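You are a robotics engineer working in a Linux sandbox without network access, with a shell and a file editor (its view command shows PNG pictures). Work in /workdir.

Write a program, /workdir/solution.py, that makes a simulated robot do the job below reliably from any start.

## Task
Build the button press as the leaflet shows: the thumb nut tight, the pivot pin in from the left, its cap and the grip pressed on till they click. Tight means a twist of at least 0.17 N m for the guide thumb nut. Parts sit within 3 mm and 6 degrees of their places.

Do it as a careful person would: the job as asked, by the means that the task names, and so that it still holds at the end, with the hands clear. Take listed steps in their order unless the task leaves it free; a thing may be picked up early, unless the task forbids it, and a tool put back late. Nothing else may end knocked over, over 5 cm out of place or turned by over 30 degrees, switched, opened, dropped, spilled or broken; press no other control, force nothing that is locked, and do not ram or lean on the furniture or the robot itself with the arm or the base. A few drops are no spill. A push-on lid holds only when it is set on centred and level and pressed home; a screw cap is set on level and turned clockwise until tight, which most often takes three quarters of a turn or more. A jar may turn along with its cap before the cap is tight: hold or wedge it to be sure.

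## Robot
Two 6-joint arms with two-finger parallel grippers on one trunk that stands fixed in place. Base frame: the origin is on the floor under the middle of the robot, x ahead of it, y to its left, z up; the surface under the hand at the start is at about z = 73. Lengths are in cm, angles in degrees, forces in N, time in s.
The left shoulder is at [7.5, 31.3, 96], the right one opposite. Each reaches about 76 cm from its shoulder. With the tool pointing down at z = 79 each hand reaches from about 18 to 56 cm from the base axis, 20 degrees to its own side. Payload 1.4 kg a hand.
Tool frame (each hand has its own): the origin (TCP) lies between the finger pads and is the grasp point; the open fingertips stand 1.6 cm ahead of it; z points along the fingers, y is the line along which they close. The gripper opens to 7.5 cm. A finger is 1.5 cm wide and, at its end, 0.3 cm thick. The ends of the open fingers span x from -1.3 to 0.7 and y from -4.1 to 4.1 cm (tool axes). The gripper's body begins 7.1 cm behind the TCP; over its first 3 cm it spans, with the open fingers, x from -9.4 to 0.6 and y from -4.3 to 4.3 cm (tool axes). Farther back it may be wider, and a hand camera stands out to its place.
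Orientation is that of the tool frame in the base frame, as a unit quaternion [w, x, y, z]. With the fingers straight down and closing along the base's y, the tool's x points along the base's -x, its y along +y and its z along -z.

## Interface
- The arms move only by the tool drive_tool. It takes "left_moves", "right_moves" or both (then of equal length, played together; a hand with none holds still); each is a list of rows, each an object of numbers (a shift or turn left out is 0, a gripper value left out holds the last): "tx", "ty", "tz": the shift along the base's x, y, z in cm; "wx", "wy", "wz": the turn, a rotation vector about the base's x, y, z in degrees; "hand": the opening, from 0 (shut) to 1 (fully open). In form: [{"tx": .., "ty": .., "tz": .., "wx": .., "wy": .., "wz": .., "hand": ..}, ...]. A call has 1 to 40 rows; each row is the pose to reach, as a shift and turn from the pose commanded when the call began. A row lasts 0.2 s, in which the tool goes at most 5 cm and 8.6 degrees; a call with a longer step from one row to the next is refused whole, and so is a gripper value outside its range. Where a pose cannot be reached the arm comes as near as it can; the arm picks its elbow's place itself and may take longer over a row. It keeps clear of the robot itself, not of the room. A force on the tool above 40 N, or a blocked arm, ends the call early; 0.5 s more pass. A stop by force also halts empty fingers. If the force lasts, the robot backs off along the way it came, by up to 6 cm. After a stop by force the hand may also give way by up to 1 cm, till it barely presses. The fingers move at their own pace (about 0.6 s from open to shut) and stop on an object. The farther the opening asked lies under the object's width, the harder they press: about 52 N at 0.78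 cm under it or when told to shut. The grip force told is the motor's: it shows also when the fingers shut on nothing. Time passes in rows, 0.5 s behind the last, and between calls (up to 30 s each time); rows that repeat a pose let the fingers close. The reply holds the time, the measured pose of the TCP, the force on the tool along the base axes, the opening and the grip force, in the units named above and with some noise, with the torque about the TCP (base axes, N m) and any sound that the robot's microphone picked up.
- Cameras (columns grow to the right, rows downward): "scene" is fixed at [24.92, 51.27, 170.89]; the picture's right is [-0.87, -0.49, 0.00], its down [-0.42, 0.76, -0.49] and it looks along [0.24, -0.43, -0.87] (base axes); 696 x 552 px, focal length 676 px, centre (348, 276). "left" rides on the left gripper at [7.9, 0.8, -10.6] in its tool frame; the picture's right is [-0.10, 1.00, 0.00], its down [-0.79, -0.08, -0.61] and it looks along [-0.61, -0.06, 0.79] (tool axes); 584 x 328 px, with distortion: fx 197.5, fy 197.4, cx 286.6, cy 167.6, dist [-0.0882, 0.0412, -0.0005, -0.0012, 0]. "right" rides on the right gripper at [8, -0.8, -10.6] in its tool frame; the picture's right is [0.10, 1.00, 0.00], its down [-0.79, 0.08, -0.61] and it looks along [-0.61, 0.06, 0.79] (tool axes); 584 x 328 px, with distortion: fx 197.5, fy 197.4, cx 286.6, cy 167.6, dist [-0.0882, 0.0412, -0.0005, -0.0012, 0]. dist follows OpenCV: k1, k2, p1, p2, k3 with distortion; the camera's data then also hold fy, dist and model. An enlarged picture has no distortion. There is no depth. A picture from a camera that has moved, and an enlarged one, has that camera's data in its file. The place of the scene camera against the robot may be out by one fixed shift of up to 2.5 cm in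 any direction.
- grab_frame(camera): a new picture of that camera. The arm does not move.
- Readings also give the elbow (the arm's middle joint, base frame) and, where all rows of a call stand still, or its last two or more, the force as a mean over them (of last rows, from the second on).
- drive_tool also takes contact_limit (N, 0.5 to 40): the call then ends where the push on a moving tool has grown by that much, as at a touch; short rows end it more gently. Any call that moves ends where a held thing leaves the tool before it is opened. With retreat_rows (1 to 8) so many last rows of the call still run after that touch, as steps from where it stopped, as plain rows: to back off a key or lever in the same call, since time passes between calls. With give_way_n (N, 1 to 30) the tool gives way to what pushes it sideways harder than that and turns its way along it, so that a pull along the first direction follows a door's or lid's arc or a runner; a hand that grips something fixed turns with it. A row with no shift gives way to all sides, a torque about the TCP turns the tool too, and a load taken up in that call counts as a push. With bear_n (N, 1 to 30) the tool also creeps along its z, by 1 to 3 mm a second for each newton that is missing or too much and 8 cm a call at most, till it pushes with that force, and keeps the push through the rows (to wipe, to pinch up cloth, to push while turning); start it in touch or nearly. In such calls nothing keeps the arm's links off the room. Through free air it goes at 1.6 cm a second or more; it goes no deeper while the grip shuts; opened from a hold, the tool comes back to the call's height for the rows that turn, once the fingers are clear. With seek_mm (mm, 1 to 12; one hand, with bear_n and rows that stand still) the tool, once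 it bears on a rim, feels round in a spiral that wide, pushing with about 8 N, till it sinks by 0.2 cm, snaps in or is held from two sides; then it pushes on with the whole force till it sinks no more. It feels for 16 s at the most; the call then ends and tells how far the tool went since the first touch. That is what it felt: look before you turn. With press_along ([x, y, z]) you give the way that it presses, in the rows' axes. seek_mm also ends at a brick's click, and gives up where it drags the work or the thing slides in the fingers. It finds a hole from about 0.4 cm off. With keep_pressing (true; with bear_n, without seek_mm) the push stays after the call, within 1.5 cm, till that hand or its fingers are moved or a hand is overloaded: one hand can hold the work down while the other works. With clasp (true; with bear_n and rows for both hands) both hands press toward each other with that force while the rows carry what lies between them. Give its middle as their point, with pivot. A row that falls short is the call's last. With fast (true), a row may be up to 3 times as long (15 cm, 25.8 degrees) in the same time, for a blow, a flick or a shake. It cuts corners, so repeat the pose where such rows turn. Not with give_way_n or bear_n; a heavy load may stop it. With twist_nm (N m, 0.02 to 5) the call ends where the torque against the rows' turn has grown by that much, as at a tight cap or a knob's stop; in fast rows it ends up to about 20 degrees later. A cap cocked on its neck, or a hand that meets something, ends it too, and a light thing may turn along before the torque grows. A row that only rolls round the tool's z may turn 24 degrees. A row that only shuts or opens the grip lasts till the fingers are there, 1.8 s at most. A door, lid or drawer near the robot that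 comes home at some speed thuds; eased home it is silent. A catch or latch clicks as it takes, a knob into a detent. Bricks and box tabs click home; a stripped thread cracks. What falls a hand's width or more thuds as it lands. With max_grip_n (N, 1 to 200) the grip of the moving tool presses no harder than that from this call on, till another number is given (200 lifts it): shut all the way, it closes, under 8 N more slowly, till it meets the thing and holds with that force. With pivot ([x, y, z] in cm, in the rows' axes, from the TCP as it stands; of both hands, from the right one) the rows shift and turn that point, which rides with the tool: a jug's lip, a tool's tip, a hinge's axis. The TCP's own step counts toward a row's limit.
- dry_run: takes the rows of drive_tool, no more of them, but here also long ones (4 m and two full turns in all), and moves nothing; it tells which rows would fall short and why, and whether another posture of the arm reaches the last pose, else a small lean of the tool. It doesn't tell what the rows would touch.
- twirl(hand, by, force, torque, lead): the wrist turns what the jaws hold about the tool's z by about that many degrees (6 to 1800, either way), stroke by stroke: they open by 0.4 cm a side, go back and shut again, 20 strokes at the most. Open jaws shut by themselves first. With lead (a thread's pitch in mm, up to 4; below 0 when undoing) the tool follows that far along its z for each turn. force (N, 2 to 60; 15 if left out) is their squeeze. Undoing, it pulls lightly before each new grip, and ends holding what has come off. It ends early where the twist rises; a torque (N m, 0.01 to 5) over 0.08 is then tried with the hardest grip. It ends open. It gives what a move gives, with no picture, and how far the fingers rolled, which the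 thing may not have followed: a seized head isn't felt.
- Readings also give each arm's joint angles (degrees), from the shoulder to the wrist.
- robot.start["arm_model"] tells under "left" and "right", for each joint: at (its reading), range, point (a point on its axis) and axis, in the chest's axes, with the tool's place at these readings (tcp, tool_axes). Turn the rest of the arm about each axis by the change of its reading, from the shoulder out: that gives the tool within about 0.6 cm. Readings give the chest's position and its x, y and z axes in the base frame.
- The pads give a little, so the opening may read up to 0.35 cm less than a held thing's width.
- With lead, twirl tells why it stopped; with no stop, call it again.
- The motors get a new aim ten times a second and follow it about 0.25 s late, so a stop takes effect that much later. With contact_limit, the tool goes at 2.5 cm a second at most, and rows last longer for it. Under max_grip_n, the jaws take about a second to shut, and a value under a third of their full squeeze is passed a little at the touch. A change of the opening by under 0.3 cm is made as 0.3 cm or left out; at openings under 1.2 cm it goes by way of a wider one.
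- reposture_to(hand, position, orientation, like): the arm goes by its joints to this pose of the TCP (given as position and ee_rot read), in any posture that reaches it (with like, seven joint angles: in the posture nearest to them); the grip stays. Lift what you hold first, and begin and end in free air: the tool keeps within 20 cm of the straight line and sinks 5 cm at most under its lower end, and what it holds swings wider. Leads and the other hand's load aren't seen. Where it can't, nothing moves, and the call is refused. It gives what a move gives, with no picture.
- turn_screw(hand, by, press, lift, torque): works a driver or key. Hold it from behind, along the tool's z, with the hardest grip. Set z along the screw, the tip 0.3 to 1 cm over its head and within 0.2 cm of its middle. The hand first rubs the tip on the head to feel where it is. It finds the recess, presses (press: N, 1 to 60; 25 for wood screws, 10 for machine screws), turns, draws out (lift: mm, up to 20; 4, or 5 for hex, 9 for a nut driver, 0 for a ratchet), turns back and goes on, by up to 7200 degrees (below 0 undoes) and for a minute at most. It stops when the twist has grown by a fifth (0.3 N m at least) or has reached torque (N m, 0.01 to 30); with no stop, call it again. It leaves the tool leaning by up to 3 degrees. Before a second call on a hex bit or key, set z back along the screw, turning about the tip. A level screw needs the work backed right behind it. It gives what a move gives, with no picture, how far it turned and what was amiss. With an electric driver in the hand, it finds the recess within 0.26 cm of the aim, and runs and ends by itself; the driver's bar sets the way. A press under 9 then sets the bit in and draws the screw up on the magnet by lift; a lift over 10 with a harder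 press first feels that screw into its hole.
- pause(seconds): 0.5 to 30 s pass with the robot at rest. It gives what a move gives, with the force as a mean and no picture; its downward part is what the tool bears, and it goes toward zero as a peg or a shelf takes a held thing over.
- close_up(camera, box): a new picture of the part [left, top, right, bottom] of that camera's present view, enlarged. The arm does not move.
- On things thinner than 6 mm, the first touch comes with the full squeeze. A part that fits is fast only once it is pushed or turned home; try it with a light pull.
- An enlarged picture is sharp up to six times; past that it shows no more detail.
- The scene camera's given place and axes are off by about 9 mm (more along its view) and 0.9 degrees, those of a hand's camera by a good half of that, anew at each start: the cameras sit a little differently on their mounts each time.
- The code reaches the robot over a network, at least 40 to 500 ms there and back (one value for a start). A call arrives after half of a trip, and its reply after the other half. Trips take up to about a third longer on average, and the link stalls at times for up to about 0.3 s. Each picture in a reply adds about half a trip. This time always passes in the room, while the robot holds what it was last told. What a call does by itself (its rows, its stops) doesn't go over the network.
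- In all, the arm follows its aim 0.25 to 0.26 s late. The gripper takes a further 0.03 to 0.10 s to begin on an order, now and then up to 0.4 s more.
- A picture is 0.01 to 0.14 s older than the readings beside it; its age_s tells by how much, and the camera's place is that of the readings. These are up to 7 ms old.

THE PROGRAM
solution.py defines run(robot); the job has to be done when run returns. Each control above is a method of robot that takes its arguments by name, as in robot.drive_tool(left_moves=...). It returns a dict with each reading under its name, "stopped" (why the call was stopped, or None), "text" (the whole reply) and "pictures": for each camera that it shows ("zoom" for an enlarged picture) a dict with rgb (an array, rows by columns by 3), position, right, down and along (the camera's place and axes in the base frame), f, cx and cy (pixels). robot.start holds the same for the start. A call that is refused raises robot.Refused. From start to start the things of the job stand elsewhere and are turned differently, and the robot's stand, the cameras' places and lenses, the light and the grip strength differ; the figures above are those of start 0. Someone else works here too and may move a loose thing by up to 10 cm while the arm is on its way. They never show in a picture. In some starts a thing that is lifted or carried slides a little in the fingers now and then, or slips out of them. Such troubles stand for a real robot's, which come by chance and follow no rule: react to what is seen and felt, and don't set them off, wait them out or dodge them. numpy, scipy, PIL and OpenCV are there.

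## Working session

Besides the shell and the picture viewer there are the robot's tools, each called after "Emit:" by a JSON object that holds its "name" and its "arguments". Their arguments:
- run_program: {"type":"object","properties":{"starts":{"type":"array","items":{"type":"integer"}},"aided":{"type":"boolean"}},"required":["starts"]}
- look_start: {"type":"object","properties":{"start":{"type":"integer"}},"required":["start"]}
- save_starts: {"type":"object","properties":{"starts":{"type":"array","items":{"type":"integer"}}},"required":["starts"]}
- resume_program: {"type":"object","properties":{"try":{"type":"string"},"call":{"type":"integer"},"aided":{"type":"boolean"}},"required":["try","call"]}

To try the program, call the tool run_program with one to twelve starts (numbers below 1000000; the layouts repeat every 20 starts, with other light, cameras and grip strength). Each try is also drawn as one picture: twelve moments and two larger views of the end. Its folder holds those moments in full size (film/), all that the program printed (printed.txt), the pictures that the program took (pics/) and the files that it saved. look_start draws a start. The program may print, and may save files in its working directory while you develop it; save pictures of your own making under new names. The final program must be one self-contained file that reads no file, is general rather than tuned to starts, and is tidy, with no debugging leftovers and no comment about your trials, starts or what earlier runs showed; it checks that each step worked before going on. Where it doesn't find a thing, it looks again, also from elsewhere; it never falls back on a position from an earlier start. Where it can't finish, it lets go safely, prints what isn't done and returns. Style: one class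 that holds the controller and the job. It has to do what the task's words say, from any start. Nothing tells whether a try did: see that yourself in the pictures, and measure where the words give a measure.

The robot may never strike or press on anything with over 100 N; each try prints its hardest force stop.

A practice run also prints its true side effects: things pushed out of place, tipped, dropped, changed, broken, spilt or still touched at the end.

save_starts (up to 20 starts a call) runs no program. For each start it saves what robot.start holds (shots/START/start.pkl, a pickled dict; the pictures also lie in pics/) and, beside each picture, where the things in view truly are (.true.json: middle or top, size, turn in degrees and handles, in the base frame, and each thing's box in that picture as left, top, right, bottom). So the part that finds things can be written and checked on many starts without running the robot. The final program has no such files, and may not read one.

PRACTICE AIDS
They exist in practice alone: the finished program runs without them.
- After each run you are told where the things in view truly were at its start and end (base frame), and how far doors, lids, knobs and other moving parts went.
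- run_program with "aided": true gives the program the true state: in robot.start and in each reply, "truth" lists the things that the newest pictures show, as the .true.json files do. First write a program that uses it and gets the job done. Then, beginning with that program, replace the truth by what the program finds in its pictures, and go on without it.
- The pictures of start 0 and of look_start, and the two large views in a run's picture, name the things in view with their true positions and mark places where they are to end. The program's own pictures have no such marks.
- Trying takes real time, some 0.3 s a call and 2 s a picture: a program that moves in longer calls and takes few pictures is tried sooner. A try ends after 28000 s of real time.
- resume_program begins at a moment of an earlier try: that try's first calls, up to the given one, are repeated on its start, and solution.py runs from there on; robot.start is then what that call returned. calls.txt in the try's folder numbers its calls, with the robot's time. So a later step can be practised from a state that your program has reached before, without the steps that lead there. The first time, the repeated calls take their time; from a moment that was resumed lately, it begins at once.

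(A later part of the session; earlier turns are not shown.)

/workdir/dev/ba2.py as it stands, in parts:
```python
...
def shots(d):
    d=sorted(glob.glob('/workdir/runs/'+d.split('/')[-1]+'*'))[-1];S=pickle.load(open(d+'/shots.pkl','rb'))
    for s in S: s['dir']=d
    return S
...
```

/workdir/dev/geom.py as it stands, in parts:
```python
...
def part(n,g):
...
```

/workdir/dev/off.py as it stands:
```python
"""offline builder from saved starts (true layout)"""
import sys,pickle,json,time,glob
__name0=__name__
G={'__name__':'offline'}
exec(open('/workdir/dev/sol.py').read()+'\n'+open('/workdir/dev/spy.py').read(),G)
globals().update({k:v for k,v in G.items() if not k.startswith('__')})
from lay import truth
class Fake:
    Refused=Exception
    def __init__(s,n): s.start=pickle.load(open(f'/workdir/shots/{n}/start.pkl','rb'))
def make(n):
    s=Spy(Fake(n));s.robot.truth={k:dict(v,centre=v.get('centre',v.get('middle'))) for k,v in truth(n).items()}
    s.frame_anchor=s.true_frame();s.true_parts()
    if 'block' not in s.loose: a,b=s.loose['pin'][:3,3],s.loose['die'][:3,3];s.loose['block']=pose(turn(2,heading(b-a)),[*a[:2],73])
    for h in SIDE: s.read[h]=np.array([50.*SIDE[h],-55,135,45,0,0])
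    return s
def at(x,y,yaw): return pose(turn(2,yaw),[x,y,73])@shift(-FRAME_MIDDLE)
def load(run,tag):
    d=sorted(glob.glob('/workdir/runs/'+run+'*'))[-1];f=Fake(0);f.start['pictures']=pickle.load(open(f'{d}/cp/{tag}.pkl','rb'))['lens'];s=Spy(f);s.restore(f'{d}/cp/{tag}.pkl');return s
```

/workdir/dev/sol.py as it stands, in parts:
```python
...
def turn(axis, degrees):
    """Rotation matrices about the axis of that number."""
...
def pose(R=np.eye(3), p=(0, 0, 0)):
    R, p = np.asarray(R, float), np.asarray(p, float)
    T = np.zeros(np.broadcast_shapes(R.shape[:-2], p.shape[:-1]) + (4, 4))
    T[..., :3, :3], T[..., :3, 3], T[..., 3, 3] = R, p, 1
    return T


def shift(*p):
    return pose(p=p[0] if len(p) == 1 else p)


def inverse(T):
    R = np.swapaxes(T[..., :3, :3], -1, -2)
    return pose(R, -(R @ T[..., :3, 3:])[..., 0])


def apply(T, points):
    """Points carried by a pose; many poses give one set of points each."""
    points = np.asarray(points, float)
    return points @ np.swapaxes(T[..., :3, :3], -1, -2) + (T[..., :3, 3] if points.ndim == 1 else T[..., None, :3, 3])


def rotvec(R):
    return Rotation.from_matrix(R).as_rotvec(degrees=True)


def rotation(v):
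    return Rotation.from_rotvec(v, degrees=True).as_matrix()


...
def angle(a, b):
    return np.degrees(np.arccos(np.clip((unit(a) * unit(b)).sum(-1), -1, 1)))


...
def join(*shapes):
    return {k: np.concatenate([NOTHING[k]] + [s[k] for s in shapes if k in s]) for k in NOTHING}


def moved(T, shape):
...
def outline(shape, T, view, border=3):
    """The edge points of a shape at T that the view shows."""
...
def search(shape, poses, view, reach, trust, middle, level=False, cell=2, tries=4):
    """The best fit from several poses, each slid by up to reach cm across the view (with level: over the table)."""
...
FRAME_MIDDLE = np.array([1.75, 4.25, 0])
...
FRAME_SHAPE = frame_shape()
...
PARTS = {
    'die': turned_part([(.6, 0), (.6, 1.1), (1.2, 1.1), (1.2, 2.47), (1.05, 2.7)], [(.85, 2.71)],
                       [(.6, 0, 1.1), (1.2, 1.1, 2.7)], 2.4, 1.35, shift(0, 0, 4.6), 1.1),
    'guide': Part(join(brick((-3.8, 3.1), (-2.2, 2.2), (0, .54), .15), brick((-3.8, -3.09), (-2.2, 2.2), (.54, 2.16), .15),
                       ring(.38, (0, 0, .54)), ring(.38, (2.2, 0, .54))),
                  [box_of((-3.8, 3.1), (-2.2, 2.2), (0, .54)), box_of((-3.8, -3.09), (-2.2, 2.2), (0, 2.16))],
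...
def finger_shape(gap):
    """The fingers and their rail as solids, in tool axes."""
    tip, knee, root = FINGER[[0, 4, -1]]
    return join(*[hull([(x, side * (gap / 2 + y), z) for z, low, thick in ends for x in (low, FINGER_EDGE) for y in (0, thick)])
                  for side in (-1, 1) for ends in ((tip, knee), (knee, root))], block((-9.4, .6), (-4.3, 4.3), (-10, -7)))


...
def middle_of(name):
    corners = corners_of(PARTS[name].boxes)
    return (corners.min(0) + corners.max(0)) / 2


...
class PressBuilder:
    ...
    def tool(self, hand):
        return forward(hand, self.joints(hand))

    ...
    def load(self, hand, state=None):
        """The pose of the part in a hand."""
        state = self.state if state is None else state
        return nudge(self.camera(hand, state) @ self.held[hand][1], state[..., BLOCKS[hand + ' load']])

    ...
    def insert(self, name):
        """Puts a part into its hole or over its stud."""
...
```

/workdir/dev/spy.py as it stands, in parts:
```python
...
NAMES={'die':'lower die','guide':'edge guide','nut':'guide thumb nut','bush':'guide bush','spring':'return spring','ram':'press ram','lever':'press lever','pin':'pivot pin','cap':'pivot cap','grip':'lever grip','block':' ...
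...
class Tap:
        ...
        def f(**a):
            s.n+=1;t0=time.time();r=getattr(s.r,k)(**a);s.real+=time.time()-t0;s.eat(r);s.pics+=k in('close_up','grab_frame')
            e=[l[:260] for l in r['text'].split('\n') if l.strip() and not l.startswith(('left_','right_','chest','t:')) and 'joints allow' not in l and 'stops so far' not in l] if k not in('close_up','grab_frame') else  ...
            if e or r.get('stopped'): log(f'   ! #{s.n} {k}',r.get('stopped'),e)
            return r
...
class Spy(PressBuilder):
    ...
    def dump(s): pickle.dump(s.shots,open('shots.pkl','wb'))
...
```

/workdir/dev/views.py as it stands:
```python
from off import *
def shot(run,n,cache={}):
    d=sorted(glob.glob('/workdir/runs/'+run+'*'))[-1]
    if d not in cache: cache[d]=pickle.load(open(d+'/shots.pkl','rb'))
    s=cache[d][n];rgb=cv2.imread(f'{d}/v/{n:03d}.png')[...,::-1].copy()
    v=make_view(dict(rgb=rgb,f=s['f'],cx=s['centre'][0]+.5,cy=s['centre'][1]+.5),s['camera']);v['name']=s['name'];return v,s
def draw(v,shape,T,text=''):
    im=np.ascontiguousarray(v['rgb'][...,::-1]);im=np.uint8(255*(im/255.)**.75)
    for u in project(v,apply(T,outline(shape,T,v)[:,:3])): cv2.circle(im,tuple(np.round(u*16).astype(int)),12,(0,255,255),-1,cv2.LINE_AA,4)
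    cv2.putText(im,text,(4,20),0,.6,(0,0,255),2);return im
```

View /tmp/a.png

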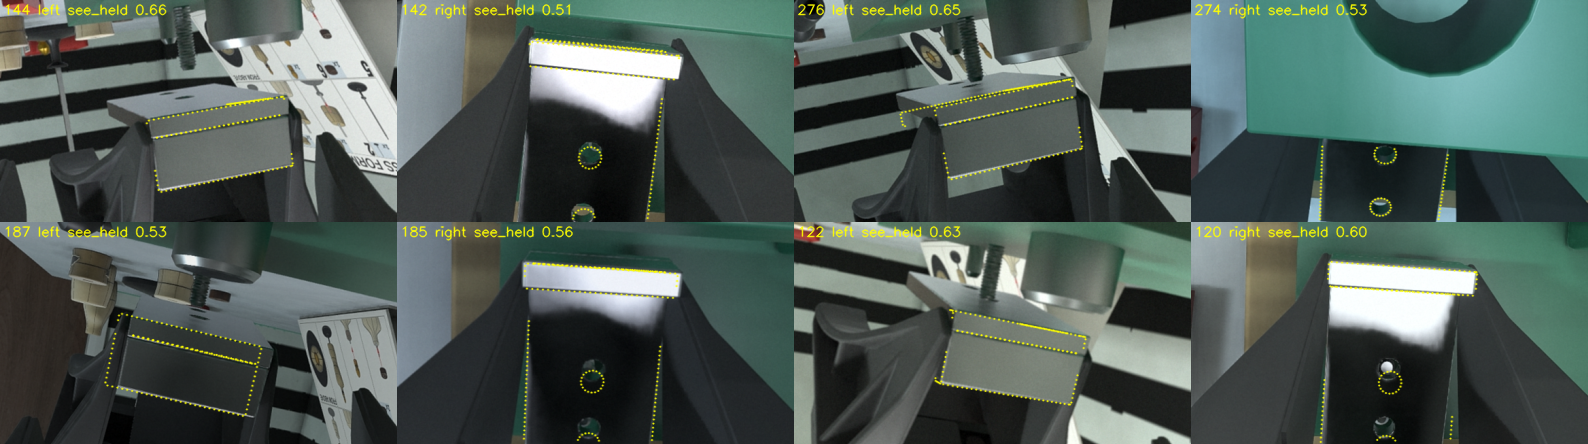

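```bash
cd /workdir; export OMP_NUM_THREADS=1 OPENBLAS_NUM_THREADS=1; cat > /tmp/gd.py <<'E'
import sys,re;sys.path.insert(0,'/workdir/dev')
from views import *
name=sys.argv[1];part=PARTS[name];out=[]
def slip(P,cm,degrees):
    pinch, lever = np.array(part.hold) + .7 * Z, np.eye(6)
    lever[:3, 3:] = np.radians(np.cross(pinch, np.eye(3))).T
    J = lever @ np.kron(np.eye(2), P[:3, :3].T) * [cm, .25 * cm, cm, .35 * degrees, degrees, .35 * degrees]
    return J @ J.T
for d in sorted(glob.glob('/workdir/runs/04[78]_start*')):
    run=d.split('/')[-1]
    try: shots=pickle.load(open(d+'/shots.pkl','rb'))
    except: continue
    own=None;k=0
    for s in shots:
        H=[h for h,(n,_) in s['held'].items() if n==name]
        if s['by']!='see_held' or not H: continue
        h=H[0]
        if s['name']==h: own=s
        if own is None or not s['fits']: continue
        k+=1
        if k>9: continue
        v,_=shot(run,s['n']);T=own['camera']@s['held'][h][1];tool=own['camera']@inverse(s['mounts'][h])
        P=inverse(tool)@T;tool=tool@shift(0,apply(P,part.hold+.55*Z)[1],0)
        v['cover']=join(moved(tool,finger_shape(s['gap'][h])),moved(s['frame'],FRAME_SHAPE))
        t=s['truth'];f=t['press frame'];F=pose(turn(2,f['yaw']),[*f['centre'][:2],73])@shift(-FRAME_MIDDLE)
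        c=apply(inverse(F),t[NAMES[name]]['centre']);tilt=t[NAMES[name]].get('tilt')
        pinch,closing=apply(T,np.array(part.hold)+.7*Z),tool[:3,1];row=[]
        for turns,cm,degrees in [([0],.2,2.5)]+[([a],.5,4) for a in (0,-7,7,-15,15)]:
            trust=np.linalg.inv(slip(P,cm,degrees)+np.diag([.1,.1,.1,.3,.3,.3])**2)
            m=search(part.shape,pose(rotation(np.outer(turns,closing)),pinch)@shift(-pinch)@T,v,2.5*cm,trust,part.hold,tries=3)
            M=inverse(s['frame'])@m.pose
            row.append((m.score,m.count,np.linalg.norm(apply(M,middle_of(name))-c),angle(M[:3,2],Z),rotvec(m.pose[:3,:3]@T[:3,:3].T)@closing))
        out.append((run,s['n'],s['name']==h,tilt,np.array(row),len(outline(part.shape,T,v))))
pickle.dump(out,open(f'/tmp/gd_{name}.pkl','wb'))
E
time python /tmp/gd.py guide; python - <<'E'
import pickle,numpy as np
np.set_printoptions(precision=2,suppress=True,linewidth=170)
out=pickle.load(open('/tmp/gd_guide.pkl','rb'));print(len(out))
for run,n,own,tilt,r,shown in out:
    b=r[:,0].argmax()
    if abs(r[0,3]-tilt)>3 or abs(r[b,3]-tilt)>3: print(run[2:],n,'own' if own else 'oth','tilt',tilt,'first',r[0,:4],'best',r[b],shown)
E
```

```text
180
7_start100 117 own tilt 0 first [  0.52 239.     0.33   0.24] best [  0.72 217.     0.28   8.14  -8.11] 235
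7_start102 140 oth tilt 2 first [  0.61 222.     0.25   0.45] best [  0.64 178.     0.65   6.96  -6.51] 219
7_start102 144 oth tilt 3 first [  0.63 213.     0.4    0.71] best [  0.67 169.     0.77   6.86  -7.32] 213
7_start102 146 own tilt 4 first [  0.71 245.     0.18   0.26] best [  0.71 245.     0.18   0.26  -0.83] 214
7_start102 148 oth tilt 4 first [  0.62 213.     0.41   0.49] best [  0.65 169.     0.78   6.78  -7.46] 214
7_start103 72 own tilt 0 first [  0.55 220.     0.4    0.62] best [  0.68 122.     0.88  16.19 -16.45] 245
7_start103 89 own tilt 0 first [  0.62 254.     0.38   1.21] best [  0.65 118.     0.88  15.93 -15.59] 260
7_start103 109 own tilt 1 first [  0.56 256.     0.52   6.06] best [  0.66 249.     0.62   7.06  -6.48] 243
7_start103 114 oth tilt 3 first [  0.56 293.     0.37   3.21] best [  0.63 178.     0.78   9.35  -6.77] 203
7_start103 116 own tilt 5 first [  0.7  221.     0.34   1.48] best [  0.7  221.     0.34   1.48  -1.6 ] 241
7_start103 120 own tilt 7 first [  0.64 161.     0.54   2.5 ] best [  0.64 161.     0.53   2.57  -2.66] 134
7_start103 122 oth tilt 7 first [  0.59 213.     0.64   0.88] best [  0.62 183.     0.98   7.13  -6.16] 187
7_start110 231 own tilt 0 first [  0.53 227.     0.81   6.67] best [  0.64 218.     0.65   8.92  -8.59] 240
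7_start110 241 own tilt 2 first [  0.56 229.     0.1    2.19] best [  0.7  206.     0.38  10.12  -9.92] 236
7_start111 189 own tilt 1 first [  0.49 247.     0.49   4.19] best [  0.67 240.     0.29   6.8   -5.68] 250
7_start111 195 own tilt 6 first [  0.68 243.     0.16   0.98] best [  0.68 243.     0.16   0.98  -0.39] 243
7_start111 197 oth tilt 6 first [  0.34 351.     0.33   1.02] best [  0.42 306.     0.13   5.74   5.52] 340
7_start112 181 own tilt 0 first [  0.54 214.     0.26   1.18] best [  0.68 121.     0.9   14.63 -15.22] 237
7_start87 149 own tilt 3 first [  0.63 171.     0.34   2.2 ] best [  0.68 146.     0.83  16.81  14.82] 173
7_start87 153 own tilt 1 first [  0.51 270.     0.23   1.58] best [  0.68 205.     0.4    9.55  -9.51] 266
7_start87 191 own tilt 1 first [  0.52 235.     0.27   0.36] best [  0.66 202.     0.21  12.01 -10.78] 254
7_start89 168 own tilt 1 first [  0.58 246.     0.32   5.59] best [  0.67 241.     0.26   7.56  -6.97] 244
7_start89 170 own tilt 2 first [  0.61 246.     0.41   2.3 ] best [  0.63 172.     0.38  10.23  -8.82] 244
8_start103 80 own tilt 1 first [  0.54 248.     0.32   1.2 ] best [  0.71 234.     0.68  12.66 -12.77] 250
8_start110 233 own tilt 0 first [  0.39 256.     1.94   4.87] best [  0.56 316.     0.49   3.49   3.17] 285
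8_start110 237 oth tilt 1 first [  0.32 268.     0.59   2.45] best [  0.54 184.     0.31   5.99  -8.36] 231
8_start110 241 oth tilt 7 first [  0.33 203.     1.37   0.96] best [  0.62 192.     0.2    7.05  -7.85] 235
8_start110 245 oth tilt 7 first [  0.26 230.     0.9    0.42] best [  0.53 281.     0.13   7.13  -8.07] 200
8_start110 249 oth tilt 7 first [  0.23 312.     1.15   1.63] best [  0.55 355.     0.28   7.39  -8.46] 322
8_start112 141 own tilt 0 first [  0.52 235.     0.27   1.27] best [  0.73 195.     0.61  12.67 -12.86] 238
8_start121 127 own tilt 0 first [  0.63 225.     0.98   5.1 ] best [  0.64 196.     1.66   6.74  -6.  ] 218
8_start121 129 own tilt 2 first [  0.63 206.     0.5    2.58] best [  0.67 149.     0.21   5.91  -5.21] 212
8_start121 131 oth tilt 2 first [  0.52 209.     0.32   1.38] best [  0.69 172.     1.09   7.84  -6.54] 218
8_start121 135 oth tilt 2 first [  0.61 198.     0.5    1.  ] best [  0.74 241.     1.08   8.15  -7.05] 206
8_start121 140 oth tilt 2 first [  0.42 198.     0.2    0.7 ] best [  0.53 177.     0.99  13.   -10.71] 149
8_start124 140 own tilt 1 first [  0.67 202.     0.4    6.82] best [  0.68 203.     0.39   6.88  -6.46] 234
8_start124 144 oth tilt 3 first [  0.46 209.     0.62   3.61] best [  0.64 174.     0.82  10.5   -9.67] 215
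8_start124 146 own tilt 6 first [  0.57 206.     0.7    1.61] best [  0.61 197.     0.78   1.9   -1.94] 210
8_start124 149 oth tilt 6 first [  0.62 218.     0.6    1.02] best [  0.7  246.     0.06   6.2    6.25] 219
8_start124 151 own tilt 6 first [  0.65 216.     0.7    1.2 ] best [  0.66 215.     0.75   1.43  -1.23] 210
8_start124 154 oth tilt 6 first [  0.62 214.     0.73   1.48] best [  0.71 161.     1.04   7.7   -7.51] 217
8_start126 175 own tilt 1 first [  0.55 168.     0.33   1.1 ] best [  0.56 168.     1.12  14.95  14.33] 169
8_start126 176 own tilt 1 first [  0.7  168.     0.18   2.34] best [  0.84 224.     1.04  15.97  15.52] 168
8_start126 179 own tilt 1 first [  0.44 248.     0.46   0.64] best [  0.67 228.     0.55  10.18 -10.35] 266
8_start126 181 own tilt 8 first [  0.54 223.     0.37   2.66] best [  0.57 165.     0.42   6.06  -5.93] 236
8_start126 183 oth tilt 8 first [  0.48 146.     0.2    1.11] best [  0.74 175.     0.75   4.98  -3.53] 146
8_start126 185 own tilt 9 first [  0.56 217.     0.39   1.26] best [  0.58 217.     0.44   1.66  -1.58] 222
8_start126 187 oth tilt 9 first [  0.52 172.     0.69   0.81] best [  0.69 184.     0.78   3.72  -3.43] 149
8_start126 189 own tilt 9 first [  0.62 213.     0.4    1.58] best [  0.64 211.     0.46   1.42  -1.25] 221
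8_start126 191 oth tilt 9 first [  0.47 146.     0.15   0.91] best [  0.72 175.     0.71   3.91  -3.41] 146
8_start128 181 own tilt 1 first [  0.56 261.     0.62   1.84] best [  0.63 247.     0.78   4.59  -4.24] 243
8_start128 191 own tilt 5 first [  0.68 247.     0.19   0.52] best [  0.69 247.     0.19   0.54  -0.82] 241
8_start128 193 oth tilt 5 first [  0.58 172.     0.38   0.15] best [  0.67 191.     0.56   2.55  -2.49] 165
8_start133 207 own tilt 1 first [  0.51 244.     0.73   1.31] best [  0.69 243.     0.68   7.91  -7.48] 245
8_start133 214 own tilt 0 first [  0.57 176.     0.1    0.85] best [  0.69 235.     0.32   7.17  -7.43] 246
8_start133 216 oth tilt 0 first [  0.55 231.     0.09   0.57] best [  0.56 199.     0.54   7.25  -7.65] 228
8_start133 220 oth tilt 1 first [  0.59 233.     0.12   0.85] best [  0.62 199.     0.54   7.28  -7.6 ] 229
8_start134 480 own tilt 0 first [  0.53 250.     0.22   1.04] best [  0.69 197.     1.19  14.05 -14.54] 250
8_start134 484 oth tilt 1 first [  0.67 161.     0.15   1.75] best [  0.72 160.     0.58   7.65  -7.08] 156
8_start134 488 oth tilt 0 first [  0.53 155.     0.11   1.33] best [  0.69 153.     0.56   6.24   6.64] 157
8_start134 496 oth tilt 0 first [  0.7  154.     0.08   1.09] best [  0.71 149.     0.53   6.77  -6.59] 157
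8_start138 117 own tilt 1 first [  0.49 228.     0.4    1.11] best [  0.65 148.     0.2    8.21  -8.27] 194
8_start138 131 oth tilt 1 first [  0.49 175.     0.16   0.74] best [  0.52 196.     0.41   4.25  -4.76] 161
8_start139 132 own tilt 1 first [  0.63 280.     0.51   0.67] best [  0.63 247.     0.91  21.98  22.33] 283
8_start139 135 own tilt 0 first [  0.59 206.     0.87   6.87] best [  0.76 226.     0.6    6.08  -5.63] 233
8_start139 137 own tilt 3 first [  0.52 233.     0.54   2.83] best [  0.55 151.     0.57   8.67  -8.2 ] 217
8_start139 139 oth tilt 3 first [  0.42 198.     0.18   1.37] best [  0.46 204.     0.56   6.07  -5.7 ] 247
8_start139 141 own tilt 2 first [  0.6  148.     0.24   2.99] best [  0.66 124.     0.51   9.21  -8.16] 167
8_start87 141 own tilt 1 first [  0.65 167.     0.21   1.05] best [  0.69 172.     0.75  13.8   12.7 ] 169
8_start87 142 own tilt 1 first [  0.65 211.     0.53   1.36] best [  0.82 166.     0.9   14.3   14.27] 169
8_start87 145 own tilt 0 first [  0.62 239.     0.28   2.38] best [  0.67 241.     0.37   4.03  -2.73] 243
8_start87 151 own tilt 2 first [  0.65 211.     0.15   2.52] best [  0.77 213.     0.33   5.38  -4.96] 209
8_start87 155 own tilt 1 first [  0.83 153.     0.24   4.97] best [  0.83 155.     0.24   5.06  -4.77] 182
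8_start87 158 oth tilt 1 first [  0.43 249.     0.29   3.99] best [  0.48 226.     0.53   7.06   9.93] 248
real	0m40.859s
user	0m40.169s
sys	0m0.576s
```

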